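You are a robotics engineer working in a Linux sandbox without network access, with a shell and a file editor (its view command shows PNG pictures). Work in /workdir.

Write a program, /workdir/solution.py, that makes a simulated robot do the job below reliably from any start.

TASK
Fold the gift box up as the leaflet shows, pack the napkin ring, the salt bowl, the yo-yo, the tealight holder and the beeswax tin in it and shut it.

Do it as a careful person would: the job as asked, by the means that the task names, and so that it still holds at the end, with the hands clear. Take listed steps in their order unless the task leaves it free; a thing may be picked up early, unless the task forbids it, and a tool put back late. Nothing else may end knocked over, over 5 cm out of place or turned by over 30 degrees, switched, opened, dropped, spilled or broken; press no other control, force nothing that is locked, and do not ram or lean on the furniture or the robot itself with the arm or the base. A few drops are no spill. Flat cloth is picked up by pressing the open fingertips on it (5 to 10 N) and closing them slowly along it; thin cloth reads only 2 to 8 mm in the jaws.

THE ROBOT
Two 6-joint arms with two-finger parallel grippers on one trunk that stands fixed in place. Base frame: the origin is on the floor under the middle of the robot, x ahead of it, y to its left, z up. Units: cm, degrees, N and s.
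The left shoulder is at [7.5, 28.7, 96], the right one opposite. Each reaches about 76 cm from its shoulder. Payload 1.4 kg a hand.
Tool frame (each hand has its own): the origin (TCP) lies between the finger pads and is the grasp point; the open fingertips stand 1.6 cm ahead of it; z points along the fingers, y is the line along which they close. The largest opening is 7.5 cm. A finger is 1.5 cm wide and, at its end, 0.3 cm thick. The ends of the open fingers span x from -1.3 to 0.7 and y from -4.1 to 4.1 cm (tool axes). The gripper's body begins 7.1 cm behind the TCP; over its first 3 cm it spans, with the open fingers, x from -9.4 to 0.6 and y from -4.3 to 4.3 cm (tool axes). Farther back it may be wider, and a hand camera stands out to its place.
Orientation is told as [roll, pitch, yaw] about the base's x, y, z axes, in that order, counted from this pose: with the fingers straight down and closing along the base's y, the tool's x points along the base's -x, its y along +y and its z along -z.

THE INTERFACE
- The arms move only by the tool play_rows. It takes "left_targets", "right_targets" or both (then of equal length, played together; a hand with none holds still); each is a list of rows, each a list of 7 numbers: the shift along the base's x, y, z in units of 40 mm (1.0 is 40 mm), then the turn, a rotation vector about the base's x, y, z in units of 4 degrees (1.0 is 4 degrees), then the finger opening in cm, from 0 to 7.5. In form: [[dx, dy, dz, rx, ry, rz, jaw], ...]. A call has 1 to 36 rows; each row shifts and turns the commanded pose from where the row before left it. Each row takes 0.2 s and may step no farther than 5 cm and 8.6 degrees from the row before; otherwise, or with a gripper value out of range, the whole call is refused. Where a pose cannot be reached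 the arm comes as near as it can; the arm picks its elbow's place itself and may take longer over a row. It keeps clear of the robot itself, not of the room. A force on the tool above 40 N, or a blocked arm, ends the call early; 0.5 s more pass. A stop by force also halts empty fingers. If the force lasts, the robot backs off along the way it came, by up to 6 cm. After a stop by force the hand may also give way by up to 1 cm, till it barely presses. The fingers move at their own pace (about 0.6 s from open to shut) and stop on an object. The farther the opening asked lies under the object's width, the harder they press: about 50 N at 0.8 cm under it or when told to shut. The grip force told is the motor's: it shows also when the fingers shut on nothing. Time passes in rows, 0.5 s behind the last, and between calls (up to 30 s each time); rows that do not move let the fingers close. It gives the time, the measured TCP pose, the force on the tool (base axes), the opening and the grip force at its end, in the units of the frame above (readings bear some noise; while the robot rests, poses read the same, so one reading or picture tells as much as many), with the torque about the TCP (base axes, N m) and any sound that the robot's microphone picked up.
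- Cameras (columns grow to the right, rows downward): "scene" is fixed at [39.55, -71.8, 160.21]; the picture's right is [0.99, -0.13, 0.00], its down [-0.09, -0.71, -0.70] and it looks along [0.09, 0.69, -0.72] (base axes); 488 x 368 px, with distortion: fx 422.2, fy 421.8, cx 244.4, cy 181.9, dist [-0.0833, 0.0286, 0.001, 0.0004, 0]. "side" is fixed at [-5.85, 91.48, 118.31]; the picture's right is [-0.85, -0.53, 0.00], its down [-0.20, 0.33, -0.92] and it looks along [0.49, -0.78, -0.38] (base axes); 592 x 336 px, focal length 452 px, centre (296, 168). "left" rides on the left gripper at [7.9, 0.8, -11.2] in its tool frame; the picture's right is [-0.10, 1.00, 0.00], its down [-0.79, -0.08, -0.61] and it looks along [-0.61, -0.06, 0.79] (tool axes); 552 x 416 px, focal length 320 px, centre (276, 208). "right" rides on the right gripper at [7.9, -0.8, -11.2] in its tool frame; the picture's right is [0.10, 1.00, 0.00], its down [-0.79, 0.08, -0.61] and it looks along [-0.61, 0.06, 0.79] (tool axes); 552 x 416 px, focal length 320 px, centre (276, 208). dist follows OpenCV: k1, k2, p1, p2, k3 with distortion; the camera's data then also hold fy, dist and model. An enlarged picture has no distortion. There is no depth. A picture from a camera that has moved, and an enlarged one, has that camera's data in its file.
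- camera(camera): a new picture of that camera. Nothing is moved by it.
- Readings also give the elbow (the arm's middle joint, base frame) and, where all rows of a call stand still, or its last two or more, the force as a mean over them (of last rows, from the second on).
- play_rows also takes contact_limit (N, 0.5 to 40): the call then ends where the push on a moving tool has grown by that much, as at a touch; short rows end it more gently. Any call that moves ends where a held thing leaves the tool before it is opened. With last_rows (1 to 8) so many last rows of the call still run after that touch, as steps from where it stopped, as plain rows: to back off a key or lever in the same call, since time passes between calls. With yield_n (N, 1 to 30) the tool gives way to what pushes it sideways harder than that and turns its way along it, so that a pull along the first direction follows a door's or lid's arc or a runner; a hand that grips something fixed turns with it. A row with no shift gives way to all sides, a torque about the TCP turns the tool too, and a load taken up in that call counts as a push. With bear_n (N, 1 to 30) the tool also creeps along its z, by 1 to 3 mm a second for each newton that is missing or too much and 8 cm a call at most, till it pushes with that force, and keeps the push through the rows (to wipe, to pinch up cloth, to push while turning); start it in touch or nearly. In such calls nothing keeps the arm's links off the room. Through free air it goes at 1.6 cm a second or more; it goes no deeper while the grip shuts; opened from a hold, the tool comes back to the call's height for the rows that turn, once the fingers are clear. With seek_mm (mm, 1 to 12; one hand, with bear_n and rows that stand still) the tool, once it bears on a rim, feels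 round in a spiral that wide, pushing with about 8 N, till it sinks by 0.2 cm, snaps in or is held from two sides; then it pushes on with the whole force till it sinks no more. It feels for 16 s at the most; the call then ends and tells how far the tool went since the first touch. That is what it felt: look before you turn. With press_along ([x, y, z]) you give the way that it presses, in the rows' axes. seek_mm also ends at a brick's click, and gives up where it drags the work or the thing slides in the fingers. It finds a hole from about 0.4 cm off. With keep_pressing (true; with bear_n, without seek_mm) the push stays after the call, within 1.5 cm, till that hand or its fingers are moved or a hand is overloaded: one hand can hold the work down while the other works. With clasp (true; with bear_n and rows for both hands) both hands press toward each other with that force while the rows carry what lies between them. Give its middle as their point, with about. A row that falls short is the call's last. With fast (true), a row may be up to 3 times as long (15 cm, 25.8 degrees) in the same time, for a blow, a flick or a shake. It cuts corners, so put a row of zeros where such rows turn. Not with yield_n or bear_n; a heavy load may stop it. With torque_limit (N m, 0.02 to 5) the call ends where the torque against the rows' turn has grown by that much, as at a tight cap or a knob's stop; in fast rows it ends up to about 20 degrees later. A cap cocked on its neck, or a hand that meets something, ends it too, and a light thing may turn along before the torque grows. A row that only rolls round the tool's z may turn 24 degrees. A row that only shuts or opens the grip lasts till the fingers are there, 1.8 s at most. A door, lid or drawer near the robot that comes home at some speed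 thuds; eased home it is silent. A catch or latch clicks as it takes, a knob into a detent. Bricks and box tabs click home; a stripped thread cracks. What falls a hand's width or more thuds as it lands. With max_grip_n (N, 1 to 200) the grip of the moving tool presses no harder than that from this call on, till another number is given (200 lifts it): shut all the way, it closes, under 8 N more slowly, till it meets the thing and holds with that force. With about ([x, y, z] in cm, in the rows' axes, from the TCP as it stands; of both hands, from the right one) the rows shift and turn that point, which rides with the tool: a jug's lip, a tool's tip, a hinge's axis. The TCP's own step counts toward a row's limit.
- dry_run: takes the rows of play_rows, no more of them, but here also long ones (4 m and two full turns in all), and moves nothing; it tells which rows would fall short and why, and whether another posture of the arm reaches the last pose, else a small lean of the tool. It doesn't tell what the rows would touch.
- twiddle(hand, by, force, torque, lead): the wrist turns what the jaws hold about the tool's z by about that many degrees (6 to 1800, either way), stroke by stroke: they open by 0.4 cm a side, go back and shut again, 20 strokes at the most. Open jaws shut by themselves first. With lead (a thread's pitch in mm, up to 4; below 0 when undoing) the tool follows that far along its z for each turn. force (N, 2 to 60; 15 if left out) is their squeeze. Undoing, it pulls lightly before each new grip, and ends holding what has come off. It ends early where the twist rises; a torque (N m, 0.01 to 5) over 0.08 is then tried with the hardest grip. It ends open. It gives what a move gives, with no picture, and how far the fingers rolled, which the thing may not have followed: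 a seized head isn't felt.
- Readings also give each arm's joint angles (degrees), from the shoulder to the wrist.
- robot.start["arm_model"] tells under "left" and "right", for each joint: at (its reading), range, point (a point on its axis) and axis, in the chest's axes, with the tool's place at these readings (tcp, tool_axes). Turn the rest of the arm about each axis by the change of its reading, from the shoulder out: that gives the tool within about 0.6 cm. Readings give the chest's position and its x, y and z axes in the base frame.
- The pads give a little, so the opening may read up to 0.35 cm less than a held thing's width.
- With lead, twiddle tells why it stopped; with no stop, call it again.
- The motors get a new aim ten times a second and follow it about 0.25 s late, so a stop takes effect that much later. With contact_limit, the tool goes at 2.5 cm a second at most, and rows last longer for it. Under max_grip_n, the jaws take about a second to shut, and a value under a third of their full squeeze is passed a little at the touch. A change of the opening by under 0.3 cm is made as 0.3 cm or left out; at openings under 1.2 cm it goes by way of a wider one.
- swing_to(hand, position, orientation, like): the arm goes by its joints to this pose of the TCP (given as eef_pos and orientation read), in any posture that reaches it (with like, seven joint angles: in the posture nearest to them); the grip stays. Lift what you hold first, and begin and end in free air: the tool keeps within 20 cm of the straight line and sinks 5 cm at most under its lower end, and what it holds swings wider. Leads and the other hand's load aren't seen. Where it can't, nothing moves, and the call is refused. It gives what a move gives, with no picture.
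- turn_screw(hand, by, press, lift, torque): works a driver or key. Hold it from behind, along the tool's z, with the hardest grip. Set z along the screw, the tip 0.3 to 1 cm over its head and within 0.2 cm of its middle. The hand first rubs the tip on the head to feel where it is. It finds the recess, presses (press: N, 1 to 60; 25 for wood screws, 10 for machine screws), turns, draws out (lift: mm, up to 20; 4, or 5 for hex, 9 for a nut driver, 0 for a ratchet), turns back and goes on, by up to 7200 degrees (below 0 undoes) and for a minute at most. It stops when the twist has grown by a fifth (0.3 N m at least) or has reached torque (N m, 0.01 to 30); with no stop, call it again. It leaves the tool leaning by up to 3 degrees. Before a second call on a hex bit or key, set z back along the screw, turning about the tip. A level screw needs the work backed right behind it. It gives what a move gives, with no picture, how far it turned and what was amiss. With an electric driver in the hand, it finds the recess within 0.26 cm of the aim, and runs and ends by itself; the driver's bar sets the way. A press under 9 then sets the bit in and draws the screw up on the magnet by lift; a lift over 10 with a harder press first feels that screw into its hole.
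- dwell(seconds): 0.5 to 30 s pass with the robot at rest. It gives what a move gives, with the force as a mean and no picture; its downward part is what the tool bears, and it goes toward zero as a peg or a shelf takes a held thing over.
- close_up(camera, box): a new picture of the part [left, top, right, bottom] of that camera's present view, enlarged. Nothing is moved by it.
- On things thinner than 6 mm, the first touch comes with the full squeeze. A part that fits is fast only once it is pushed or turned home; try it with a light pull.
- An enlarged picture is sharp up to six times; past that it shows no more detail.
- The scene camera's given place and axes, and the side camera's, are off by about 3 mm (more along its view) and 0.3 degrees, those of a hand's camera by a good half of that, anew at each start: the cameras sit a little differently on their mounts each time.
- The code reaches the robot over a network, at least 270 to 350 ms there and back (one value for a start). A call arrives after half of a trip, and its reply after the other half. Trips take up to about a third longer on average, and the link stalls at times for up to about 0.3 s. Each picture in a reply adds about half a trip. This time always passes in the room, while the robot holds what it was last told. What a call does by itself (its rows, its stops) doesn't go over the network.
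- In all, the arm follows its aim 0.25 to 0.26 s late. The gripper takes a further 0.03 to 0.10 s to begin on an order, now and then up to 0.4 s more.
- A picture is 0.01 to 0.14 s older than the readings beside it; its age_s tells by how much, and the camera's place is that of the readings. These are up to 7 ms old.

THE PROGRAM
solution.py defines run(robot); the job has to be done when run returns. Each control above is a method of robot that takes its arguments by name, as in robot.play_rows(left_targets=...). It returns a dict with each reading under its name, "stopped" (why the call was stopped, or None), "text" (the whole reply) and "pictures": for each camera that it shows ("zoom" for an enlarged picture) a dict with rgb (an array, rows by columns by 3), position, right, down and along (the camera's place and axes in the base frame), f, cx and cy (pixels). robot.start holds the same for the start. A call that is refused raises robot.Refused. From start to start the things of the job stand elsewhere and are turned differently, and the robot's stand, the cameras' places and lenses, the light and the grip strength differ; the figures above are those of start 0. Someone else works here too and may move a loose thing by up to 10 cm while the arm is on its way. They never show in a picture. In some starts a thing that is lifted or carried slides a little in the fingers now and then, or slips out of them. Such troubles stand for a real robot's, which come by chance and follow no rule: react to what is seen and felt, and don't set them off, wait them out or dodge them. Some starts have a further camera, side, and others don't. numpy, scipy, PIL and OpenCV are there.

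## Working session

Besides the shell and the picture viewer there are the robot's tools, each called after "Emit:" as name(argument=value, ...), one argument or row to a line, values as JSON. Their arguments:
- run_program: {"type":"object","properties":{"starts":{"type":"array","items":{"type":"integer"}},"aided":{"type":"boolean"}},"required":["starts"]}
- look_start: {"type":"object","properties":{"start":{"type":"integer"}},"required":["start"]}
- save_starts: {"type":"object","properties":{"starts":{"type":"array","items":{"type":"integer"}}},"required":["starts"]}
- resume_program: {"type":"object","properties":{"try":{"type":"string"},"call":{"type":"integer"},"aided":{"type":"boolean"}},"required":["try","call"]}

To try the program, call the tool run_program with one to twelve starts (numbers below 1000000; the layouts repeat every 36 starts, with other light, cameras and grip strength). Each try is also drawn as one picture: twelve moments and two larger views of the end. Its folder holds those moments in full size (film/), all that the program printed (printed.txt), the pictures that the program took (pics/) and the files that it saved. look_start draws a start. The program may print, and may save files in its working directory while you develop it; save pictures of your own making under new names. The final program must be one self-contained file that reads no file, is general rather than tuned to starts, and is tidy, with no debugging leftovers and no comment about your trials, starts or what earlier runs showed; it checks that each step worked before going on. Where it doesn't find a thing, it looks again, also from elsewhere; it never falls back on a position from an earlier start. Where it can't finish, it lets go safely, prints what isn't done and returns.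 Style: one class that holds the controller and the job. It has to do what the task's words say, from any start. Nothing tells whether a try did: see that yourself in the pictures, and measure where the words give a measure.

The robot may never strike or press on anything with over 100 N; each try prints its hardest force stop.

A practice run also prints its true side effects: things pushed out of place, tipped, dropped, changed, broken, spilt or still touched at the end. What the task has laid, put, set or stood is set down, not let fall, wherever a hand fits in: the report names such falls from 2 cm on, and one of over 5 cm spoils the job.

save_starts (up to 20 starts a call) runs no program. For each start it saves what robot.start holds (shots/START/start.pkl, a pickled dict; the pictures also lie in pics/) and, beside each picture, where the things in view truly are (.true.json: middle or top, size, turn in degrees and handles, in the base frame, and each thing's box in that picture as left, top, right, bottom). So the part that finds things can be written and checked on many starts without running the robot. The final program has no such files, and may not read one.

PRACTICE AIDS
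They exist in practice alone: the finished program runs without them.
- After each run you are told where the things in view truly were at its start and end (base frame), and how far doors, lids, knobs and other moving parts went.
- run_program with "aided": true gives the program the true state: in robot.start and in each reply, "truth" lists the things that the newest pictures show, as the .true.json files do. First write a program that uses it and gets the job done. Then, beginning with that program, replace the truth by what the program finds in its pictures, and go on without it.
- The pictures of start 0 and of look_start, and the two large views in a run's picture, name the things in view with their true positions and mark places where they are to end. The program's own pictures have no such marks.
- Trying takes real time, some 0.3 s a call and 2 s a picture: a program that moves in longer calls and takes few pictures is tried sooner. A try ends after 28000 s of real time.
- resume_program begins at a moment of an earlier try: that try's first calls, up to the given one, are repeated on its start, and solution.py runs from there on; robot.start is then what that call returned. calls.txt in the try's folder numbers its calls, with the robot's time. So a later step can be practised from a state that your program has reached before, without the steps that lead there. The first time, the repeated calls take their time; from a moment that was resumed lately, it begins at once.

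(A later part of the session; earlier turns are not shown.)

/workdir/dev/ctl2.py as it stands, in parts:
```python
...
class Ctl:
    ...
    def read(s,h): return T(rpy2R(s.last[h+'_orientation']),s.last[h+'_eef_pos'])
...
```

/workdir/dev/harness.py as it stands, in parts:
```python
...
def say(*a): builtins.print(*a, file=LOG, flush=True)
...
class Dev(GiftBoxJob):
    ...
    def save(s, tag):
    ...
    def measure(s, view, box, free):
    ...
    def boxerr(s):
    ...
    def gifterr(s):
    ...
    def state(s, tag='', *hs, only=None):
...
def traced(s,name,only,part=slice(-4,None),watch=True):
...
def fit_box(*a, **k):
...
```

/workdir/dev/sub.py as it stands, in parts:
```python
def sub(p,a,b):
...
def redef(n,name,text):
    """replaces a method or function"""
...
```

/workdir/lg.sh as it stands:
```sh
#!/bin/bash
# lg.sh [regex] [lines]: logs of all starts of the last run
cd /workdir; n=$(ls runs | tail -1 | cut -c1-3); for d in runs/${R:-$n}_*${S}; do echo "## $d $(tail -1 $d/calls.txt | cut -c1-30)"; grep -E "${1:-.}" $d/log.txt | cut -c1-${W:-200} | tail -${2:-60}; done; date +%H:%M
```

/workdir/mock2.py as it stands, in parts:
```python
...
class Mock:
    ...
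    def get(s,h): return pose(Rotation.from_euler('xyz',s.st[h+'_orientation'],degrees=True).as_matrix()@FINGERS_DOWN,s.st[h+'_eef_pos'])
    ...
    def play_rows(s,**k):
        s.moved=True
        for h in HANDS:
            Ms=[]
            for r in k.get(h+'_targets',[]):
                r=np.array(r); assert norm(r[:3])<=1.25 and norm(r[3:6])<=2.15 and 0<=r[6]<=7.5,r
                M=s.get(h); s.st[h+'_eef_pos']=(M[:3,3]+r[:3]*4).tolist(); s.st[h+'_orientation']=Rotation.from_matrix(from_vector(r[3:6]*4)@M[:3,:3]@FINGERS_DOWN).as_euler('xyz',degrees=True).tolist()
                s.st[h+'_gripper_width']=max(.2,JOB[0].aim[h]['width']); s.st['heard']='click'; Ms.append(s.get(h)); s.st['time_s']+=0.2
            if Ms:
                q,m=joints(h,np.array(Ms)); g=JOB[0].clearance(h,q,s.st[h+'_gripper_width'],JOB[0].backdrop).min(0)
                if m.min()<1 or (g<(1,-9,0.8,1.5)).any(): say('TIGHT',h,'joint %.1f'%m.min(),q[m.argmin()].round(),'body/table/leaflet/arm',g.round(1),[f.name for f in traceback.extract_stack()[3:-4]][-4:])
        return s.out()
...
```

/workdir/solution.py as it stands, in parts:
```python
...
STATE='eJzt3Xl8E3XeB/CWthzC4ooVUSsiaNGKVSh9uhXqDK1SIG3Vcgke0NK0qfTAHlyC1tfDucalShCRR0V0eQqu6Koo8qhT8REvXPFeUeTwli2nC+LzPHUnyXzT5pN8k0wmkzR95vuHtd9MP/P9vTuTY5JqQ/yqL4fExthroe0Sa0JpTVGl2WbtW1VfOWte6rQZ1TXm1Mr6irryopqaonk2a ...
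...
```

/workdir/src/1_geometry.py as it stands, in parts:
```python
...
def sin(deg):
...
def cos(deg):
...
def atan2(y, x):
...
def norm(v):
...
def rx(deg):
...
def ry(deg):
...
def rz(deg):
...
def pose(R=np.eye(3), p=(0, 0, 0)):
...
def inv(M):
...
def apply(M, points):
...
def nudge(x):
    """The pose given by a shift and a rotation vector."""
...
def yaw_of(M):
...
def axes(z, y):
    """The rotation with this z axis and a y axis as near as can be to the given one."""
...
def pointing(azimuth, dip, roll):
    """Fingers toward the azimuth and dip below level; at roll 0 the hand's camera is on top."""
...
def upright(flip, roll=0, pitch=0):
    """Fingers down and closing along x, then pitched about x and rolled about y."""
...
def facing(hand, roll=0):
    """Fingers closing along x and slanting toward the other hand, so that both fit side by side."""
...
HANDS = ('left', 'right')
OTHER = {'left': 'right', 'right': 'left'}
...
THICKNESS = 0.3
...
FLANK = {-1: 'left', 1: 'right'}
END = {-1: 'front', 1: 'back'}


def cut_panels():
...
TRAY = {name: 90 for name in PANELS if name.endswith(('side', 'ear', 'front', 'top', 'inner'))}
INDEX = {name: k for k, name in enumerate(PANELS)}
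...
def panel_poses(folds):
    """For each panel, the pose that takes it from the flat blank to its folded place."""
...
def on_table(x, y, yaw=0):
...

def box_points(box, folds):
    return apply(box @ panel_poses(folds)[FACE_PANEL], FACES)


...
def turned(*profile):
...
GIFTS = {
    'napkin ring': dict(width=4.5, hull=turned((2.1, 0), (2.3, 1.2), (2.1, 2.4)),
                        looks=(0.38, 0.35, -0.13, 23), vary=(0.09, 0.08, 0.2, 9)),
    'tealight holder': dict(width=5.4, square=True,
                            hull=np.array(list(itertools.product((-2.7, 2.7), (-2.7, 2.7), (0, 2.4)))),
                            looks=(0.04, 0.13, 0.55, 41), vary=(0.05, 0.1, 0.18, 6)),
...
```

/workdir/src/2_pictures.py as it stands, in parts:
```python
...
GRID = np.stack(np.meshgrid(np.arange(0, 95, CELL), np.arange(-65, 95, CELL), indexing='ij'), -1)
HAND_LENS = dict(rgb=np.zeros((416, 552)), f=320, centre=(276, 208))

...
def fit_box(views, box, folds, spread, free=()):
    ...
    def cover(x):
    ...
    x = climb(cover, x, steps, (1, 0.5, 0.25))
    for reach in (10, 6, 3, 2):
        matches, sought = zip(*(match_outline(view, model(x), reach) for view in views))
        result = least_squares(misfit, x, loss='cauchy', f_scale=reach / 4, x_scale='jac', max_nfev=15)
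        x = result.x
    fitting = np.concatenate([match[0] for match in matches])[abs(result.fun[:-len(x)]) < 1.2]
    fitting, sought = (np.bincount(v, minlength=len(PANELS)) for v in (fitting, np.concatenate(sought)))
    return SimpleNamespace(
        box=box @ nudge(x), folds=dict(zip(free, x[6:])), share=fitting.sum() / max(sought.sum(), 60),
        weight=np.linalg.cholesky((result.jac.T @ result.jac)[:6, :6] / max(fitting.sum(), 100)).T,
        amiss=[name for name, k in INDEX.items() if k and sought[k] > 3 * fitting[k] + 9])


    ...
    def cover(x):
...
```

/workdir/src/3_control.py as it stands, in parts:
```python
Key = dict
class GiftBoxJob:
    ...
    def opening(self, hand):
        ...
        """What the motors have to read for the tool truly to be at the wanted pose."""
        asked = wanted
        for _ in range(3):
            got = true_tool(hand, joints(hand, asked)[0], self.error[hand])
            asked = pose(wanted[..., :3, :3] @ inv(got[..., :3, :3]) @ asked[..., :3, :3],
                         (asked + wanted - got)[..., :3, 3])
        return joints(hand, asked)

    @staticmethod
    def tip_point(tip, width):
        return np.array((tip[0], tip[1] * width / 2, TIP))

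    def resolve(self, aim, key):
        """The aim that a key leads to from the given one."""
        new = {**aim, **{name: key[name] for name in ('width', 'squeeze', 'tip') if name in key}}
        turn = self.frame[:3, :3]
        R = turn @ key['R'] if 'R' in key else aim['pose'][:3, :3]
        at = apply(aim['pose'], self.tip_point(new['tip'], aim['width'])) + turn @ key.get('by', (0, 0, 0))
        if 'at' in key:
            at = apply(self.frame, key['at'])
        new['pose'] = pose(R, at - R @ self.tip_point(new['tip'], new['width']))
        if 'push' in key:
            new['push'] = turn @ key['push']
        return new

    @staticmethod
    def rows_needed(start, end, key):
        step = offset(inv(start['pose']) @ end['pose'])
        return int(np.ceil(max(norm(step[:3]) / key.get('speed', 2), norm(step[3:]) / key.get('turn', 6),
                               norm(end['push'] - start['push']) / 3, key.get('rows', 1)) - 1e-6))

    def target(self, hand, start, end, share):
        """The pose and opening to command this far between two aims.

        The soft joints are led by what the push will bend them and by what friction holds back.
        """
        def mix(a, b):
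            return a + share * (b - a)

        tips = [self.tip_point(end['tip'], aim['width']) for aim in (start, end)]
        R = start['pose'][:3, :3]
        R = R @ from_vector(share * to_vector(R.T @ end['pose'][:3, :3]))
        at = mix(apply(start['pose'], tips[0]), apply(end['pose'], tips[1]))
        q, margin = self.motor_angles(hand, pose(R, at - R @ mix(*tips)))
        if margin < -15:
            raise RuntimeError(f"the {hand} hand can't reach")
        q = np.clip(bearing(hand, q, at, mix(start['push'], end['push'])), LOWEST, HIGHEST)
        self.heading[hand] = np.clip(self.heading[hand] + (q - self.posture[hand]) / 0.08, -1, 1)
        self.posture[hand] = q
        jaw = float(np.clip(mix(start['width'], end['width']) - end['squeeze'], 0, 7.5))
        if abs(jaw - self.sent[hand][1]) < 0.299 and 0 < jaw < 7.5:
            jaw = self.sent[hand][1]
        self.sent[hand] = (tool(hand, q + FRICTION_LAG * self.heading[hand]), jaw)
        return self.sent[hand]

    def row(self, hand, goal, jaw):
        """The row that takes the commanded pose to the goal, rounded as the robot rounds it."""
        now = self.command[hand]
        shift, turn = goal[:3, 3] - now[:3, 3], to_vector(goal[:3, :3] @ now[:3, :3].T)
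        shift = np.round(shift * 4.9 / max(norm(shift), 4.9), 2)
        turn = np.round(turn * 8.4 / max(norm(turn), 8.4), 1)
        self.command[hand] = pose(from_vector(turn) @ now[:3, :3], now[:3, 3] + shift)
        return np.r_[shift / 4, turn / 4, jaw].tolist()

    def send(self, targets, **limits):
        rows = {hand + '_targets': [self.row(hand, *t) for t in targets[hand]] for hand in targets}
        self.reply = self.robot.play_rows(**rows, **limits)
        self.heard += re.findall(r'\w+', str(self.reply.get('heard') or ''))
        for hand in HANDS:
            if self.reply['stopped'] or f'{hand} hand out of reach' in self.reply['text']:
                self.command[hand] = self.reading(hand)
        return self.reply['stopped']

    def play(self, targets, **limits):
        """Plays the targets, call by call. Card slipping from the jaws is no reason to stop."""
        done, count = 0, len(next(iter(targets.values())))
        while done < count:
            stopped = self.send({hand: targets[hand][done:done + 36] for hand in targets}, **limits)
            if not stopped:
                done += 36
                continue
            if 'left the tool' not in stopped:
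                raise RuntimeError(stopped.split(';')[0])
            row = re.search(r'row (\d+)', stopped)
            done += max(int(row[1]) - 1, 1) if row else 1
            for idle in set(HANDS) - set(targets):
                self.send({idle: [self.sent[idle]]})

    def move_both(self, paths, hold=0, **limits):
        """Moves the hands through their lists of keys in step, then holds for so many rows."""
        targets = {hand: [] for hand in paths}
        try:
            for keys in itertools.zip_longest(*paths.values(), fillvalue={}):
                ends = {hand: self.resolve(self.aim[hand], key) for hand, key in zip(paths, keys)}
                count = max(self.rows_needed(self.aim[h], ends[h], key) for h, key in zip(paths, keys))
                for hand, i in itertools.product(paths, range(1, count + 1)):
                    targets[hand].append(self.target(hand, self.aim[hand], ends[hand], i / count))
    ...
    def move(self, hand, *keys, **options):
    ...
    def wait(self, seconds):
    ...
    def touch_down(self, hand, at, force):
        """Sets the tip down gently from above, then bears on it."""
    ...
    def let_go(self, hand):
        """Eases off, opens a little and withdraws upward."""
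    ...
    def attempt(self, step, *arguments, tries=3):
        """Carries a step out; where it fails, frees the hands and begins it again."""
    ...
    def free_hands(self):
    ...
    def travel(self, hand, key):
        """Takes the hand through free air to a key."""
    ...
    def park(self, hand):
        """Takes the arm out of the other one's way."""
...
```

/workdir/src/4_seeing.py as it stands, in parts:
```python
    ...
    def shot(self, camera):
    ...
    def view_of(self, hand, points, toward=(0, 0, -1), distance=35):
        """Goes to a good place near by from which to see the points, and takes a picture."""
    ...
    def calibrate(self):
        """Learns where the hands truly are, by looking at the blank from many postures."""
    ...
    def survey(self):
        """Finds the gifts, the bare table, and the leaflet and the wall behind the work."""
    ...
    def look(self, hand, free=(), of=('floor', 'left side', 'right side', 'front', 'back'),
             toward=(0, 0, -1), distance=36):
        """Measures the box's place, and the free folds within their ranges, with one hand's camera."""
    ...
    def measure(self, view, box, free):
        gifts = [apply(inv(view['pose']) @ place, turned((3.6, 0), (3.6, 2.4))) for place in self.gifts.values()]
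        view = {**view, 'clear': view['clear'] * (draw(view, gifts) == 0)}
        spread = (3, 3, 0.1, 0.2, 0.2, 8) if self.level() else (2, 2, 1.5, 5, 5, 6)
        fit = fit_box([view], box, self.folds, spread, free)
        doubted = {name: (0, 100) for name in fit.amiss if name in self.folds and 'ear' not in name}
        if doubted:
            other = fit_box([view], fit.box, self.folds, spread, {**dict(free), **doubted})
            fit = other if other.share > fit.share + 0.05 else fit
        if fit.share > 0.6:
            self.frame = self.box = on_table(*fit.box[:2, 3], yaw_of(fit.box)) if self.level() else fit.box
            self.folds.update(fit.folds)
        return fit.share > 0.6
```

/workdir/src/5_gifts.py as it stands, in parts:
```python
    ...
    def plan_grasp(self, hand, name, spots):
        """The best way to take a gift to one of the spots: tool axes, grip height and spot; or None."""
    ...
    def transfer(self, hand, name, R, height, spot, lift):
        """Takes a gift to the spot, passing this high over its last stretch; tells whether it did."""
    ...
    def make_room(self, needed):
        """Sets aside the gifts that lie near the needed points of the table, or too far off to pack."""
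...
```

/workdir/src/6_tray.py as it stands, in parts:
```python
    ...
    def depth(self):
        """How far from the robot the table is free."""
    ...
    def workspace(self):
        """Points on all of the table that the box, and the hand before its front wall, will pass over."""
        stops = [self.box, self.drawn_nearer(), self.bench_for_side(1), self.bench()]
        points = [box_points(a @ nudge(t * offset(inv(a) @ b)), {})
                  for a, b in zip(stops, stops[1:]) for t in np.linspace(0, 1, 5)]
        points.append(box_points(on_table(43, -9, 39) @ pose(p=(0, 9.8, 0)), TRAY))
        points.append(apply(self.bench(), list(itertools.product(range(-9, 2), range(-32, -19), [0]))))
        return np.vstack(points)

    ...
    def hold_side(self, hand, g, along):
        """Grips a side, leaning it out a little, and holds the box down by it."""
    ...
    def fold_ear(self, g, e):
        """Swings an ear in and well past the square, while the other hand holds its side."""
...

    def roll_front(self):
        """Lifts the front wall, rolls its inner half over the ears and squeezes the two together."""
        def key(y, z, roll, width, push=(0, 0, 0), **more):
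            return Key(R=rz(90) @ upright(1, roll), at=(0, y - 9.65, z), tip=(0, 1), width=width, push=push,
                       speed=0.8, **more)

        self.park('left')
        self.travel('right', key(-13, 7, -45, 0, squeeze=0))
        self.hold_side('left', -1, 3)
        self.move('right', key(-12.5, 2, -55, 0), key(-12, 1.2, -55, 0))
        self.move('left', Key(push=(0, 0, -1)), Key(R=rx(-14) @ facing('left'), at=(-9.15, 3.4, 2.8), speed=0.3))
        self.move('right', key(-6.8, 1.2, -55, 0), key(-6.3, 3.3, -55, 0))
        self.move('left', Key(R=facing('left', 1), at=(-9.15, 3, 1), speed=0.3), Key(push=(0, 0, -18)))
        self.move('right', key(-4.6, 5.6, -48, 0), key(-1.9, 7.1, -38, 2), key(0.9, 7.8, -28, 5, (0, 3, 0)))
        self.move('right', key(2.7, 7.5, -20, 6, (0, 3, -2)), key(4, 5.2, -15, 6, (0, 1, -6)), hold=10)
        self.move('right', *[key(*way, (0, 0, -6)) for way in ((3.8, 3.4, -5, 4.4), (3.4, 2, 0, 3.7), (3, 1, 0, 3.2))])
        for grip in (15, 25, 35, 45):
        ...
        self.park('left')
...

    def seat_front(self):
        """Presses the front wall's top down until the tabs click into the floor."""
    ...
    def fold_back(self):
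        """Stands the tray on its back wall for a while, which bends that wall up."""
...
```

```bash
cd /workdir && cut -c1-200 runs/048*/log.txt | head -20; cat > dev/g3.py <<'E'
def experiment(robot):
    self=s=Dev(robot)
    def st(t): s.state(t,'right',only=['RS']); say('    ',*['%.1f'%s.robot.ang[n] for n in ('FW','WT','IW')])
    self.move('right', Key(push=(0,0,-22)),hold=2); st('push')
    for g in (25,18,12,8,5):
        self.move('right', Key(by=(0,0,-0.03),rows=3),hold=3,max_grip_n=g); st(g)
    self.move('right', Key(push=(0,0,-3)),Key(tip=(0,0),width=1.25,squeeze=0),Key(rows=3),Key(width=4,rows=9),Key(by=(0,0,7),push=(0,0,0))); st('free')
    s.folds.update(TRAY)
    self.let_go('left'); st('left off'); s.park('left')
    self.travel('right', Key(R=upright(-1), at=(0, -9.3, 8), tip=(0, 0), width=7.5, squeeze=0))
    self.touch_down('right', (0, -9.3, 5.2), 4); st(4)
    for f in (8,12,16,20,25):
        self.move('right', Key(push=(0,0,-f)),hold=2); st(f)
    self.let_go('right'); st('off'); s.save('front')
E
python3 mk2.py g3 081 274 && G='TIGHT|rror|mock|PRINT' python3 mock2.py 34
```

```text
   > left joints allow a turn about the tool's z of: [60.0, -180.0]
   > left joints allow a turn about the tool's z of: [50.0, -70.0]
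   > right joints allow a turn about the tool's z of: [120.0, -120.0]
   > left joints allow a turn about the tool's z of: [60.0, -180.0]
lifted box0.3,0.0,-0 tilt 9 LS=64 LBE=92 LFE=90 RFE=85 RBE=90 l[-9.3  3.1  4.6] dR[0 0 0] w0.24 g29 F[ 1  0 -2]
   > right joints allow a turn about the tool's z of: [110.0, -130.0]
under box0.1,1.1,1 tilt 8 LS=67 IW=3 WT=4 LBE=92 FW=7 LFE=90 RFE=85 BW=-2 RBE=90 r[-8.4 -0.4  2.5] dR[-1  2 -1] w0.0 g15 F[-3 -1 -2]
   > left joints allow a turn about the tool's z of: [60.0, -190.0]
down box0.3,0.8,1 LS=92 IW=5 WT=6 LBE=92 FW=11 LFE=90 RFE=85 RBE=90 r[-8.4 -0.4  2.4] dR[-1  2 -1] w0.0 g15 F[-2 -1 -1]
   > right joints allow a turn about the tool's z of: [90.0, -150.0]
   > right joints allow a turn about the tool's z of: [90.0, -150.0]
2.7,7.8 box0.3,0.8,1 LS=92 IW=12 WT=16 FW=91 LBE=92 LFE=99 RFE=93 RS=79 r[2.3 0.1 7.9] dR[0 1 0] w5.99 g0 F[-5  2  2]
   > right joints allow a turn about the tool's z of: [90.0, -150.0]
4.0,5.2 box0.3,0.8,1 WT=62 LS=92 IW=23 FW=91 LBE=92 LFE=105 RFE=98 RS=84 r[3.9 0.2 5.6] dR[0 0 0] w6.02 g0 F[-1  1  6]
   > right joints allow a turn about the tool's z of: [80.0, -160.0]
3.8,3.4 box0.3,0.8,1 WT=78 LS=92 IW=30 FW=91 LFE=96 LBE=92 RFE=96 RS=88 r[3.9 0.2 4.4] dR[0 0 0] w4.83 g0 F[-3  3  9]
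   > right joints allow a turn about the tool's z of: [80.0, -160.0]
3.4,2.0 box0.3,0.8,2 IW=45 FW=90 WT=98 LS=92 LFE=92 RFE=92 LBE=92 RS=90 r[4.3 0.1 1.6] dR[ 0 -1  0] w3.65 g0 F[-1  3  5]
   > right joints allow a turn about the tool's z of: [80.0, -160.0]
3.0,1.0 box0.3,0.8,1 IW=52 FW=90 LS=92 WT=98 LFE=91 LBE=92 RFE=90 RS=90 r[ 4.  -0.1  0.3] dR[-1 -2  0] w3.38 g1 F[2 1 3]
mock 34 calls 18 time 943
```

Emit:
resume_program(
  try="081_start34",
  call=274,
  aided=true,
)

```text
start 34: the program ran to its end; ended at 943 s after 17 calls; force stops 0; side effects: none; picture: runs/083_start34/film.png
truly, at the start (base frame, cm): gift box middle [30.5, 22.1, 74.1], turned 14.0 degrees; napkin ring middle [19.9, 2.6, 75.2], turned 120.0 degrees; gift box inside top [30.5, 22.2, 74.3], turned 14.0 degrees; salt bowl middle [23.5, -9.3, 75.2], turned 3.0 degrees; yo-yo middle [32.8, -10.8, 75.2], turned 165.0 degrees; tealight holder middle [46.5, -9.6, 75.2], turned -17.0 degrees; beeswax tin middle [43.3, -22.1, 75.0], turned -99.0 degrees; gift box front wall middle [33.4, 10.3, 74.1], turned to -0.0 degrees (shut 90.0, open 0.0); gift box wall top middle [34.1, 7.6, 74.1], turned to -0.0 degrees (shut 90.0, open 0.0); gift box inner wall middle [34.8, 4.9, 74.1], turned to 0.0 degrees (shut 90.0, open 0.0); gift box left front ear middle [22.2, 7.4, 74.1], turned to -0.0 degrees (shut 90.0, open 0.0); gift box right front ear middle [44.7, 13.0, 74.1], turned to -0.0 degrees (shut 90.0, open 0.0); gift box left side middle [19.2, 19.2, 74.1], turned to 0.0 degrees (shut 90.0, open 0.0); gift box right side middle [41.8, 24.9, 74.1], turned to 0.0 degrees (shut 90.0, open 0.0); gift box back wall middle [27.6, 33.8, 74.1], turned to -0.0 degrees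 (shut 90.0, open 0.0); gift box left back ear middle [16.3, 31.0, 74.1], turned to 0.0 degrees (shut 90.0, open 0.0)
truly, at the end (base frame, cm): gift box middle [36.0, 7.5, 74.2], turned 0.0 degrees; napkin ring middle [53.8, -13.2, 75.2], turned 76.0 degrees; gift box inside top [36.0, 7.7, 74.3], turned 0.0 degrees; salt bowl middle [60.0, -20.0, 75.2], turned -59.0 degrees; yo-yo middle [56.9, -29.1, 75.2], turned 135.0 degrees; tealight holder middle [51.1, -23.0, 75.2], turned -29.0 degrees; gift box wall top middle [36.0, -1.8, 79.1], turned to 89.9 degrees (shut 90.0, open 0.0); gift box inner wall middle [36.0, -1.5, 76.6], turned to 89.2 degrees (shut 90.0, open 0.0); gift box front wall middle [36.0, -2.2, 76.6], turned to 89.4 degrees (shut 90.0, open 0.0); gift box right front ear middle [42.2, -1.9, 76.6], turned to 89.6 degrees (shut 90.0, open 0.0); gift box left side middle [26.9, 7.5, 76.6], turned to 89.9 degrees (shut 90.0, open 0.0); gift box right side middle [45.2, 7.5, 76.6], turned to 89.2 degrees (shut 90.0, open 0.0); gift box left back ear middle [29.6, 17.3, 76.6], turned to 79.8 degrees (shut 90.0, open 0.0); gift box right back ear middle [42.5, 17.3, 76.6], turned to 80.2 degrees (shut 90.0, open 0.0); gift box back wall middle [36.1, 19.6, 74.2], turned to -0.2 degrees (shut 90.0, open 0.0); gift box lid flap middle [36.1, 42.4, 74.2], turned to 0.0 degrees (shut 90.0, open 0.0)
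truly, parts that move: gift box front wall turns from 90 (shut) to 0 (open) degrees: -0 at the start, -0 to 90.1 on the way, 89.4 at the end; gift box wall top turns from 90 (shut) to 0 (open) degrees: -0 at the start, -0 to 89.9 on the way, 89.9 at the end; gift box inner wall turns from 90 (shut) to 0 (open) degrees: 0 at the start, 0 to 109.1 on the way, 89.2 at the end; gift box left front ear turns from 90 (shut) to 0 (open) degrees: -0 at the start, -0 to -0 on the way, -0 at the end; gift box right front ear turns from 90 (shut) to 0 (open) degrees: -0 at the start, -0 to 89.6 on the way, 89.6 at the end; gift box left side turns from 90 (shut) to 0 (open) degrees: 0 at the start, 0 to 90.2 on the way, 89.9 at the end; gift box right side turns from 90 (shut) to 0 (open) degrees: 0 at the start, 0 to 89.2 on the way, 89.2 at the end; gift box back wall turns from 90 (shut) to 0 (open) degrees: -0 at the start, -0.2 to -0 on the way, -0.2 at the end
```

```bash
cd /workdir && ./lg.sh
```

```text
## runs/083_start34 291 942.7 s play_rows
push err-0.5,0.2,0.1 RS=88 r[-0.2 -9.3  0.4] dR[-1  1  0] w0.84 g52 F[ 1  0 20]
     90.1 71.3 108.9
25 err-0.5,0.2,0.1 RS=88 r[-0.2 -9.3  0.4] dR[-1  1  0] w0.86 g27 F[ 1  1 20]
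     90.0 71.8 108.4
18 err-0.5,0.2,0.1 RS=88 r[-0.2 -9.2  0.4] dR[-1  1  0] w0.88 g17 F[ 1  0 20]
     89.9 72.5 107.7
12 err-0.5,0.2,0.1 RS=88 r[-0.2 -9.2  0.4] dR[-1  1  0] w0.9 g11 F[ 1  1 22]
     89.9 72.6 107.6
8 err-0.5,0.2,0.1 RS=88 r[-0.3 -9.2  0.4] dR[-1  1  0] w0.9 g11 F[-1  0 21]
     89.9 72.6 107.6
5 err-0.5,0.2,0.1 RS=88 r[-0.2 -9.2  0.4] dR[-1  1  0] w0.9 g6 F[-1  0 21]
     89.9 72.6 107.6
free err-0.5,0.2,0.1 RS=88 r[ 0.1 -9.3  7.8] dR[0 0 0] w4.03 g0 F[0 0 0]
     89.6 74.6 104.2
left off err-0.3,0.2,-0.0 RS=88 r[ 0.1 -9.3  7.7] dR[0 0 0] w4.03 g0 F[ 0  0 -1]
     89.6 75.1 103.8
   > 285 heard: click, click
4 err-0.3,0.2,-0.2 RS=89 r[-0.1 -9.1  5.6] dR[0 0 0] w7.5 g0 F[1 0 8]
     89.5 81.0 98.1
8 err-0.3,0.2,-0.2 RS=89 r[-0.2 -9.1  5.5] dR[0 0 0] w7.5 g0 F[ 2  1 12]
     89.5 81.0 98.1
12 err-0.3,0.2,-0.2 RS=89 r[-0.2 -9.1  5.5] dR[0 0 0] w7.5 g0 F[ 0  1 15]
     89.5 81.1 98.0
16 err-0.3,0.2,-0.2 RS=89 r[-0.2 -9.1  5.4] dR[0 0 0] w7.5 g0 F[ 2  1 18]
     89.5 84.5 94.6
20 err-0.3,0.2,-0.2 RS=89 r[-0.3 -9.   5.3] dR[1 0 0] w7.5 g0 F[ 1  2 22]
     89.6 89.2 90.0
25 err-0.3,0.2,-0.2 RS=89 r[-0.3 -9.1  5.2] dR[0 1 0] w7.5 g0 F[ 1  1 26]
     89.6 89.9 89.3
off err-0.3,0.2,-0.2 RS=89 r[ 0.  -9.4 12.5] dR[0 0 0] w7.5 g0 F[-3 -2 -1]
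     89.4 89.9 89.2
== front call 291 t 943 cpu 1
15:42
```

```bash
cd /workdir && cat dev/sub.py; cat dev/f17.py; grep -v '>' runs/073*/log.txt | cut -c1-170 | tail -22; ls runs | sed -n '60,75p'
```

```text
def sub(p,a,b):
    p='/workdir/src/'+[f for f in __import__('os').listdir('/workdir/src') if f.startswith(str(p))][0] if isinstance(p,int) else p
    s=open(p).read(); assert s.count(a)>=1,(p,a); open(p,'w').write(s.replace(a,b))
def redef(n,name,text):
    """replaces a method or function"""
    import re,glob
    p=glob.glob(f'/workdir/src/{n}_*.py')[0]; s=open(p).read()
    m=re.search(r'^( *)def %s\(.*?(?=^\1(?:def |@|# ---|[A-Za-z])|^[A-Za-z#]|\Z)'%name,s,re.S|re.M) if False else None
    L=s.split('\n'); i=next(k for k,l in enumerate(L) if l.lstrip().startswith(f'def {name}(')); ind=len(L[i])-len(L[i].lstrip()); j=i+1
    while j<len(L) and (not L[j].strip() or len(L[j])-len(L[j].lstrip())>ind): j+=1
    while not L[j-1].strip(): j-=1
    open(p,'w').write('\n'.join(L[:i]+(text.strip('\n').split('\n') if text else [])+L[j+(not text):]))
def run(robot):
    s=Ctl(robot,CAL[7]); tip=(0,0,1.65); s.B=s.F=T(Rz(14.5),(40.6,-0.2,74))
    for h in HANDS: s.jaw[h]=s.key[h]['w']=0
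    L=lambda l,**k: K(p=on('LID',0,27,-0.1,BW=90,LID=l),R=aim(-90,45,80),v=0.5,**k)
    Rr=lambda y,z,f=0,v=0.5: K(p=(0,y,z),R=aim(85,60,270),v=v,push=(0,f,0))
    s.go(left=L(70),right=Rr(-12,7,v=2)); s.state('near','right')
    for l,y,z,f in ((70,-10.3,7,0),(70,-9.3,6.6,3),(70,-8.2,6.4,6),(73,-8.1,5.6,7),(76,-8.1,4.8,7),(80,-8.1,4.6,7),(83,-8.3,4.8,5)):
        s.go(left=L(l),right=Rr(y,z,f)); s.pic('right'); s.state((l,y),'right')
    s.go(right=[K(push=(0,0,0),by=(0,-0.7,1)),K(by=(0,-6,2))]); s.pic('right'); s.state('off')
    for l in (86,89): s.go(left=L(l)); s.pic('right'); s.state(l,'left')
    for F in (3,8,15): s.go(left=L(89,push=(0,0,-F)),hold=3); say(s.last.get('heard')); s.pic('right'); s.state(F,'left')
    s.go(left=[K(push=(0,0,0)),K(by=(0,5,10))]); s.last=robot.dwell(seconds=5); s.pic('right'); s.state('free')
    s.zoom('scene',(0,0,5),15)
near box-0.0,0.0,0 LID=72 FL=70 WT=88 FW=89 RW=92 LW=95 RS=89 LS=90 BW=90 r[ -0.1 -12.1   7.2] dR[0 0 1] w0.0 g8 F[-5  0  0]
(70, -10.3) box-0.0,0.0,0 FL=70 LID=72 WT=88 FW=89 RW=92 LW=95 RS=89 LS=90 BW=90 r[ -0.1 -10.3   7. ] dR[0 0 1] w0.0 g8 F[1 0 0]
(70, -9.3) box-0.0,0.0,0 FL=90 WT=88 LID=72 FW=89 RW=92 LW=95 RS=89 LS=90 BW=90 r[-0.2 -9.   6.4] dR[1 0 1] w0.0 g8 F[-4 -1  0]
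(70, -8.2) box-0.0,-0.0,-0 FL=120 WT=88 LID=71 IW=91 FW=89 RW=92 LW=95 RS=89 LS=90 BW=90 r[-0.3 -6.8  6.3] dR[2 0 1] w0.0 g9 F[-1 -2 -2]
(73, -8.1) box-0.0,-0.0,-0 FL=126 WT=88 LID=73 IW=91 FW=89 RW=92 LW=95 RS=89 LS=90 BW=89 r[-0.2 -6.3  6.2] dR[3 0 1] w0.0 g8 F[-2 -2 -1]
(76, -8.1) box0.0,0.0,-0 FL=123 WT=88 LID=78 IW=91 FW=89 RW=92 LW=95 RS=89 LS=90 BW=87 r[-0.2 -6.3  5.4] dR[3 0 1] w0.0 g9 F[ 0 -3 -1]
(80, -8.1) box0.0,0.0,-0 FL=121 WT=88 LID=81 IW=91 FW=89 RW=92 LW=95 RS=89 LS=90 BW=86 r[-0.2 -6.5  4.7] dR[3 0 1] w0.0 g8 F[ 1 -3  0]
(83, -8.3) box0.0,-0.1,-0 FL=119 WT=88 FW=89 LID=78 RW=92 LW=95 RS=89 LS=90 BW=90 r[-0.3 -7.2  4.6] dR[2 0 2] w0.0 g8 F[ 0 -1 -3]
off box0.0,-0.2,-0 LID=80 FL=94 WT=88 FW=89 RW=92 LW=95 RS=89 LS=90 BW=89
86 box0.0,-0.2,-0 LID=88 FL=90 WT=88 FW=89 RW=92 LW=95 RS=89 LS=90 BW=87 l[ 0.3 -3.2  6.7] dR[-1 -1  0] w0.0 g26 F[-1  1  2]
89 box0.0,-0.2,-0 LID=91 FL=88 WT=88 FW=89 RW=92 RS=89 LW=95 LS=90 BW=87 l[ 0.3 -3.3  5.8] dR[-1 -1  0] w0.0 g26 F[1 0 1]
None
3 box0.0,-0.2,-0 LID=94 WT=88 FL=85 FW=89 RW=92 RS=90 LW=95 LS=90 BW=88 l[ 0.1 -2.8  4.9] dR[ 1 -1  1] w0.0 g26 F[0 0 3]
None
8 box0.0,-0.2,-0 LID=94 WT=88 FL=85 FW=89 RW=92 RS=90 LW=95 LS=90 BW=88 l[ 0.2 -2.7  4.7] dR[ 1 -1  1] w0.0 g26 F[0 0 8]
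None
15 box0.0,-0.2,-0 LID=94 WT=88 FL=85 FW=89 RW=92 RS=90 LW=95 LS=90 BW=88 l[ 0.2 -2.5  4.5] dR[ 2 -1  1] w0.0 g26 F[-1  0 15]
free box0.0,-0.2,-0 WT=88 FW=89 FL=86 LID=94 BW=88 RW=92 LW=95 RS=90 LS=90
059_start7
060_start7
061_start7
062_start7
063_start1
064_start1
065_start7
066_start7
067_start7
068_start7
069_start7
070_start7
071_start7
072_start7
073_start7
074_start20
```

```bash
cd /workdir && cat > /tmp/e.py <<'E'
exec(open('/workdir/dev/sub.py').read())
redef(6,'roll_front','''
    @staticmethod
    def front_key(y, z, roll, width, push=(0, 0, 0), **more):
        """The jaws astride the front wall; y and z place the inner finger, from the wall's foot."""
        return Key(R=rz(90) @ upright(1, roll), at=(0, y - 9.65, z), tip=(0, 1), width=width, push=push,
                   speed=0.8, **more)

    def raise_front(self):
        """Gets the fingers under the front wall, tipping the box if need be, and stands it up."""
        key = self.front_key
        self.park('left')
        if self.folds.get('inner', 0) > 25:
            self.travel('right', key(-0.5, 11, -35, 6, squeeze=0))
            self.hold_side('left', -1, 3)
            self.move('right', key(-0.5, 7, -35, 6), key(4.3, 7, -35, 6, (0, 3, 0)))
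            return
        self.travel('right', key(-13, 7, -45, 0, squeeze=0))
        self.hold_side('left', -1, 3)
        self.move('right', key(-12.5, 2, -55, 0), key(-12, 1.2, -55, 0))
        self.move('left', Key(push=(0, 0, -1)), Key(R=rx(-14) @ facing('left'), at=(-9.15, 3.4, 2.8), speed=0.3))
        self.move('right', key(-6.8, 1.2, -55, 0), key(-6.3, 3.3, -55, 0))
        self.move('left', Key(R=facing('left', 1), at=(-9.15, 3, 1), speed=0.3), Key(push=(0, 0, -18)))
        self.move('right', key(-4.6, 5.6, -48, 0), key(-1.9, 7.1, -38, 2), key(0.9, 7.8, -28, 5, (0, 3, 0)),
                  key(2.7, 7.5, -20, 6, (0, 3, -2)))

    def roll_front(self):
        """Rolls the wall's inner half down over the ears and squeezes the two halves together."""
        key = self.front_key
        self.move('right', key(4, 5.2, -15, 6, (0, 1, -6)), Key(rows=10),
                  *[key(*way, (0, 0, -6)) for way in ((3.8, 3.4, -5, 4.4), (3.4, 2, 0, 3.7), (3, 1, 0, 3.2))])
        for grip in (15, 25, 45):
            self.move('right', key(1.2, 1, 0, 1.4, (0, 0, -3), squeeze=2, rows=3), hold=3, max_grip_n=grip)
        self.wait(5)

    def sink_tabs(self):
        """Slides the jaws down the squeezed wall, which draws the tabs into their slots."""
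        self.move('right', Key(at=(0, -9.3, 0.4), tip=(0, 0), push=(0, 0, -24), speed=0.3), max_grip_n=20)
        self.move('right', Key(by=(0, 0, -0.1), rows=3), hold=4, max_grip_n=11)
        self.move('right', Key(push=(0, 0, -3)), Key(width=1.25, squeeze=0), Key(rows=3), Key(width=3, rows=6))

    def grip_front(self, z):
        self.move('right', Key(at=(0, -9.3, z), push=(0, 0, 0)), Key(width=0, rows=3), hold=4, max_grip_n=45)
        if not 0.6 < self.opening('right') < 1.3:
            raise RuntimeError('the front wall is not in the jaws')

    def above_front(self):
        self.travel('right', Key(self.front_key(0.35, 8, 0, 4, squeeze=0), tip=(0, 0)))

    def fold_front(self):
        """Rolls the front wall over the ears and presses it down until its tabs click into the floor."""
        self.look_at_front()
        if self.folds['front'] < 75:
            self.heard.clear()
            self.raise_front()
            self.roll_front()
            self.sink_tabs()
        else:
            self.above_front()
        self.folds.update(TRAY)
        self.grip_front(1.8)
        self.sink_tabs()
        self.free_hands()
        self.park('left')
        self.travel('right', Key(R=upright(-1), at=(0, -9.3, 8), tip=(0, 0), width=7.5, squeeze=0))
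        self.touch_down('right', (0, -9.3, 5.2), 26)
        self.move('right', Key(rows=5))
        self.let_go('right')
        self.look_at_front()
        if self.heard.count('click') < 2 or self.folds['front'] < 75:
            raise RuntimeError("the front wall's tabs have not clicked home")

    def look_at_front(self):
        """Tells whether the front wall lies flat, has sprung back part of the way, or stands."""
        self.park('left')
        view = self.view_of('right', apply(self.box, turned((15, 0))), self.box[:3, :3] @ (0, 0.1, -1))
        shapes = [{**self.folds, 'front': front, 'top': top, 'inner': inner}
                  for front, top, inner in ((0, 0, 0), (25, 0, 0), (52, 0, 0), (52, 52, 60), (90, 90, 90))]
        self.folds = max(shapes, key=lambda folds: fit_box([view], self.box, folds, ON_TABLE).cover)
        if not self.measure(view, self.box, {}):
            self.look('right')
''')
redef(6,'seat_front','')
sub(2,"        box=box @ nudge(x), folds=dict(zip(free, x[6:])), share=fitting.sum() / max(sought.sum(), 60),","        box=box @ nudge(x), folds=dict(zip(free, x[6:])), cover=cover(x),\n        share=fitting.sum() / max(sought.sum(), 60),")
sub(2,"HAND_LENS =","ON_TABLE = (3, 3, 0.1, 0.2, 0.2, 8)          # how far the pose of a box that lies flat may be off\nHAND_LENS =")
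sub(4,"spread = (3, 3, 0.1, 0.2, 0.2, 8) if","spread = ON_TABLE if")
sub(1,'''def box_points(''','''def station(x, y, yaw, tilt=0):
    """The pose of the tray when it rests on its front edge, with that edge's middle at x, y."""
    return on_table(x, y, yaw) @ pose(rx(tilt)) @ pose(p=(0, 9.8, 0))


def box_points(''')
sub(1,"END = {-1: 'front', 1: 'back'}\n","END = {-1: 'front', 1: 'back'}\nWING_STATION, FLAP_STATION, LAST_STATION = (43, -9, 39, 30), (41, -6, 0, 0), (43, -9, 15, 0)\n")
sub(6,"box_points(on_table(43, -9, 39) @ pose(p=(0, 9.8, 0)), TRAY)","box_points(station(*WING_STATION), TRAY)")
E
python3 /tmp/e.py; cat > src/7_lid.py <<'E'

    # ---------------------------------------------------------------------------- folding the lid

    def panel(self, name, **folds):
        return panel_poses({**self.folds, **folds})[INDEX[name]]

    def bring_tray(self, *goal):
        """Takes the tray by its front wall to a station, and keeps hold of it."""
        self.park('left')
        if self.aim['right']['push'][2] > -1:
            self.look('right')
            self.above_front()
            self.grip_front(0.8)
        now = (*apply(self.box, (0, -9.8, 0))[:2], yaw_of(self.box), atan2(*self.box[2, 1:3]))
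        self.frame = np.eye(4)
        self.move('right', Key(push=(0, 0, -1)), *[self.tray_key(station(*at)) for at in np.linspace(now, goal, 9)[1:]],
                  Key(push=(0, 0, -6)))
        self.frame = self.box = station(*goal)

    @staticmethod
    def tray_key(box):
        return Key(R=box[:3, :3] @ rz(90) @ upright(1), at=apply(box, (0, -9.3, 0.8)), speed=1, turn=3)

    def look_at_lid(self, free, toward=(0, -1, -0.1)):
        self.move('left', Key(width=5, squeeze=0, tip=(0, 0)))
        self.look('left', {'back': (15, 50), **free}, ('lid', 'left wing', 'right wing', 'flap'), toward, 30)

    def bend_keys(self, name, R, at, out, top):
        """Keys that lead the jaws onto a panel's faces, round its crease, and back and off."""
        def key(angle, shift=0, **more):
            M = self.panel(name, **{name: angle})
            return Key(R=M[:3, :3] @ R, at=apply(M, np.add(at, shift)), **more)

        now = self.folds.get(name, 0)
        return ([key(now, out, width=5, squeeze=0, tip=(0, 0)), key(now), Key(width=0, rows=4)],
                [*map(key, np.linspace(now, top, 28))],
                [*map(key, np.linspace(top, 0.6 * top, 11)), Key(width=2.5, rows=2), key(0.6 * top, out)])

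    def bend(self, name, onto, around, off):
        self.travel('left', onto[0])
        self.move('left', *onto[1:], hold=3, max_grip_n=40)
        if not 0.05 < self.opening('left') < 0.7:
            raise RuntimeError(f'the {name} is not in the jaws')
        self.move('left', *around, hold=28)
        self.move('left', *off)

    def pinch_keys(self, g):
        """Keys that lead the jaws round the lid's edge and a standing wing, shut them, and lead them off."""
        lid = self.panel('lid')
        R = axes((-g * sin(14 - 6 * g), -cos(14 - 6 * g), 0), (0, 0, -g))

        def key(inward, y, z, roll, width, squeeze=0, **pace):
            return Key(R=lid[:3, :3] @ ry(g * roll) @ R, at=apply(lid, (g * (8.7 - inward), y, z)),
                       tip=(0.6, g), width=width, squeeze=squeeze, **pace)

        return ([key(2.5, 38.5, -1.5, 10, 7.5), key(2.5, 29, -1.3, 10, 7.5), key(4.3, 29, -0.3, 40, 7.5)],
                [key(4.3, 29, 0, roll, width, width - 1.6, turn=3)
                 for roll, width in ((40, 6.1), (30, 4.7), (20, 3.4), (10, 2.3), (0, 1.7))],
                [key(4.3, 29, 0, 5, 3.5), key(4, 29, -1, 15, 7.5), key(3, 29, -1, 15, 7.5), key(3, 39, -1, 15, 7.5)])

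    def fold_wing(self, g):
        """Bends a wing up, then pinches it nearly flat onto the lid, so that it stays square."""
        wing = f'{FLANK[g]} wing'
        self.bring_tray(*WING_STATION)
        self.look_at_lid({})
        if self.folds.get(wing, 0) < 70:
            self.bend(wing, *self.bend_keys(wing, axes((0, -1, 0), (0, 0, -g)), (11.1 * g, 29.3, 0.15), (0, 5.5, 0), 143))
            self.folds[wing] = 84
        onto, shut, off = self.pinch_keys(g)
        self.move('left', Key(by=self.panel('lid')[:3, 1] * 4.5), *onto)
        self.move('left', shut[0], Key(rows=4), *shut[1:], hold=33, max_grip_n=12)
        self.move('left', *off)
        self.folds[wing] = 93
        self.look_at_lid({wing: (0, 110)}, (-0.7 * g, -1, -0.1))

    def fold_flap(self):
        self.bring_tray(*FLAP_STATION)
        self.look_at_lid({}, (0.4, 0, -1))
        self.bend('flap', *self.bend_keys('flap', axes((sin(40), -cos(40), 0), (0, 0, -1)), (3, 34.5, 0.15), (-2, 4.5, 0), 120))
        self.folds['flap'] = 70
        self.look_at_lid({'flap': (0, 100)}, (0.7, 0, -1))

    def lid_key(self, back, lid, dip, gap=0.1, tilt=0, **more):
        """The shut fingers on the lid's outside."""
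        M = inv(station(0, 0, 0)) @ station(0, 0, 0, tilt) @ self.panel('lid', back=back, lid=lid)
        return Key(R=pointing(-90, dip, 80), at=apply(M, (0, 27, -gap)), tip=(0, 0), width=0, squeeze=0, **more)

    def crease_lid(self):
        """Pushes the lid up and over for a while, so that it stays high enough to get behind it."""
        self.bring_tray(*LAST_STATION[:3], 22)
        self.frame = station(*LAST_STATION)
        self.move('left', Key(width=0, squeeze=0))
        self.travel('left', self.lid_key(self.folds['back'] - 1, 0, 25, 2.5, 22))
        way = ((33, 0, 25, 22), (44, 2, 25, 11), (54, 8, 30, 0), (63, 16, 40, 0), (72, 28, 45, 0), (80, 38, 45, 0))
        self.move_both({'left': [self.lid_key(*at, tilt=tilt) for *at, tilt in way],
                        'right': [self.tray_key(inv(self.frame) @ station(*LAST_STATION[:3], at[3])) for at in way]})
        self.box = self.frame
        self.wait(10)
        self.move('left', self.lid_key(72, 28, 45), self.lid_key(58, 22, 40), self.lid_key(40, 15, 25), Key(by=(0, 3, -1)))
        self.folds.update(back=40, lid=9)
        self.let_go('right')
        self.park('left')

    # ------------------------------------------------------------------------ packing and shutting

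    def pack(self):
        """Sets the gifts on the tray's floor: the ring in the middle and the others round it."""
        self.park('left')
        self.look('right')
        for _ in range(12):
            if len(self.packed) == len(GIFTS):
                return
            hand, name, choice = next(self.ways_to_pack(), (None,) * 3)
            if not hand:
                raise RuntimeError('no gift can be reached')
            self.park(OTHER[hand])
            if self.transfer(hand, name, *choice, lift=7):
                self.packed.add(name)
        raise RuntimeError('the gifts keep slipping')

    def ways_to_pack(self):
        taken = [apply(inv(self.box), self.gifts[name][:3, 3])[:2] for name in self.packed]
        for hand, name in itertools.product(HANDS[::-1], GIFTS):
            if name not in self.packed:
                places = [(0, 0.25)] if name == 'napkin ring' else itertools.product((-4.6, 4.6), (4.6, -4.1))
                for x, y in places:
                    if all(norm(other - (x, y)) > 4 for other in taken):
                        turns = np.arange(0, 360, 90 if 'square' in GIFTS[name] else 15)
                        choice = self.plan_grasp(hand, name, self.box @ pose(rz(turns), (x, y, THICKNESS)))
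                        if choice:
                            yield hand, name, choice

    def shut(self):
        """Swings the lid over with one hand, tucks the flap in with the other and presses the lid home."""
        def tuck(y, z, push):
            return Key(R=pointing(85, 60, 270), at=(0, y, z), push=(0, push, 0), speed=0.5)

        self.look('right', {'back': (25, 55), 'lid': (0, 30)})
        self.travel('right', Key(tuck(-16, 8, 0), tip=(0, 0), width=0, squeeze=0))
        self.move('left', Key(width=0, squeeze=0))
        self.travel('left', self.lid_key(self.folds['back'], self.folds['lid'], 25, 2.5))
        way = ((45, 12, 25), (58, 18, 35), (72, 22, 45), (85, 28, 45), *((90, lid, 45) for lid in (40, 50, 60, 70)))
        self.move('left', *[self.lid_key(*at, speed=1) for at in way], hold=20)
        self.folds.update(back=90, lid=71)
        self.measure(self.shot('right'), self.box, {})
        way = ((70, -12, 7, 0), (70, -10.3, 7, 0), (70, -9.3, 6.6, 3), (70, -8.2, 6.4, 6), (73, -8.1, 5.6, 7),
               (76, -8.1, 4.8, 7), (80, -8.1, 4.6, 7), (83, -8.3, 4.8, 5))
        self.move_both({'left': [self.lid_key(90, at[0], 45, speed=0.5) for at in way],
                        'right': [tuck(*at[1:]) for at in way]})
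        self.move('right', Key(push=(0, 0, 0), by=(0, -0.7, 1)), Key(by=(0, -6, 2)))
        self.move('left', self.lid_key(90, 89, 45, speed=0.3), Key(push=(0, 0, -6)), hold=3)
        self.move('left', Key(push=(0, 0, 0)), Key(by=(0, 5, 10)))
        self.folds.update(lid=92, flap=88)
E
cat > dev/g2.py <<'E'
def experiment(robot):
    s=Dev(robot); done=getattr(s,'done',2*bool(STATE))
    side=lambda g,*a:['LS' if g<0 else 'RS']; fw=lambda *a:['FW','WT','IW']
    traced(s,'stroke',side,slice(-3,None)); traced(s,'crease_side',side,slice(-5,-3)); traced(s,'slide_box',lambda *a:['LS','RS'],slice(1,2)); traced(s,'draw_nearer',lambda:[],slice(0))
    traced(s,'fold_ear',lambda g,e:['LR'[g>0]+'FB'[e>0]+'E','LR'[g>0]+'S'],slice(5,7)); traced(s,'raise_front',fw,slice(-3,None)); traced(s,'roll_front',fw); traced(s,'sink_tabs',fw); traced(s,'fold_back',lambda:['BW'],slice(-5,-1))
    traced(s,'fold_wing',lambda g:['LR'[g>0]+'W'],slice(-7,-1)); traced(s,'fold_flap',lambda:['FL'],slice(-4,-1)); traced(s,'crease_lid',lambda:['BW','LID'],slice(-4,-1)); traced(s,'shut',lambda:['BW','LID','FL'],slice(-5,None))
    traced(s,'transfer',lambda *a:[],slice(-5,None))
    def first(): s.calibrate(); say(len(s.mis),s.mis.max().round(1),s.boxerr()); s.survey(); say(s.gifterr(),'depth',s.depth())
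    def room(): s.make_room(s.workspace()); s.park('right')
    def sides(): s.attempt(s.raise_sides,tries=5)
    def crease(): [s.attempt(s.crease_side,g) for g in FLANK]
    def ears(): [s.fold_ear(g,e) for g in FLANK for e in END]
    def front(): s.attempt(s.fold_front); s.state()
    def back(): s.fold_back()
    def wings(): [s.fold_wing(g) for g in FLANK]
    def flap(): s.fold_flap()
    def lid(): s.crease_lid()
    def pack(): s.pack(); say(s.gifterr())
    def shut(): s.shut(); s.state()
    for s.done,f in list(enumerate((first,room,sides,crease,ears,front,back,wings,flap,lid,pack,shut),1))[done:]: f(); s.save(f.__name__)
E
python3 mk2.py g2 080 255 && G='TIGHT|rror|mock|PRINT|==' python3 mock2.py 34
```

```text
PRINT fold_front: the front wall is not in the jaws
PRINT fold_front: the front wall is not in the jaws
PRINT fold_front: the front wall is not in the jaws
Error RuntimeError('the front wall is not in the jaws') [('front', 1770), ('attempt', 764), ('fold_front', 1476), ('grip_front', 1460)]
mock 34 calls 34 time 945
```

```bash
cd /workdir && python3 - <<'E'
exec(open('/workdir/dev/sub.py').read())
sub(6,"Key(at=(0, -9.3, z), push=(0, 0, 0)), Key(width=0, rows=3), hold=4, max_grip_n=45)","Key(at=(0, -9.3, z), push=(0, 0, 0)), Key(width=0.9, squeeze=0.9, rows=3),\n                  hold=4, max_grip_n=45)")
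E
sed -i "s/s.st\['heard'\]='click'/s.st['heard']='click'/" mock2.py
python3 mk2.py g2 080 255 && N=40 G='TIGHT|rror|mock|PRINT|==' python3 mock2.py 34
```

```text
== front call 288 t 937 cpu 3
== back call 299 t 977 cpu 4
Error RuntimeError("the left hand can't reach") [('fold_wing', 1586), ('bend', 1559), ('travel', 843), ('move', 743), ('mb', 1745), ('move_both', 734), ('target', 683)]
mock 34 calls 54 time 1013
```

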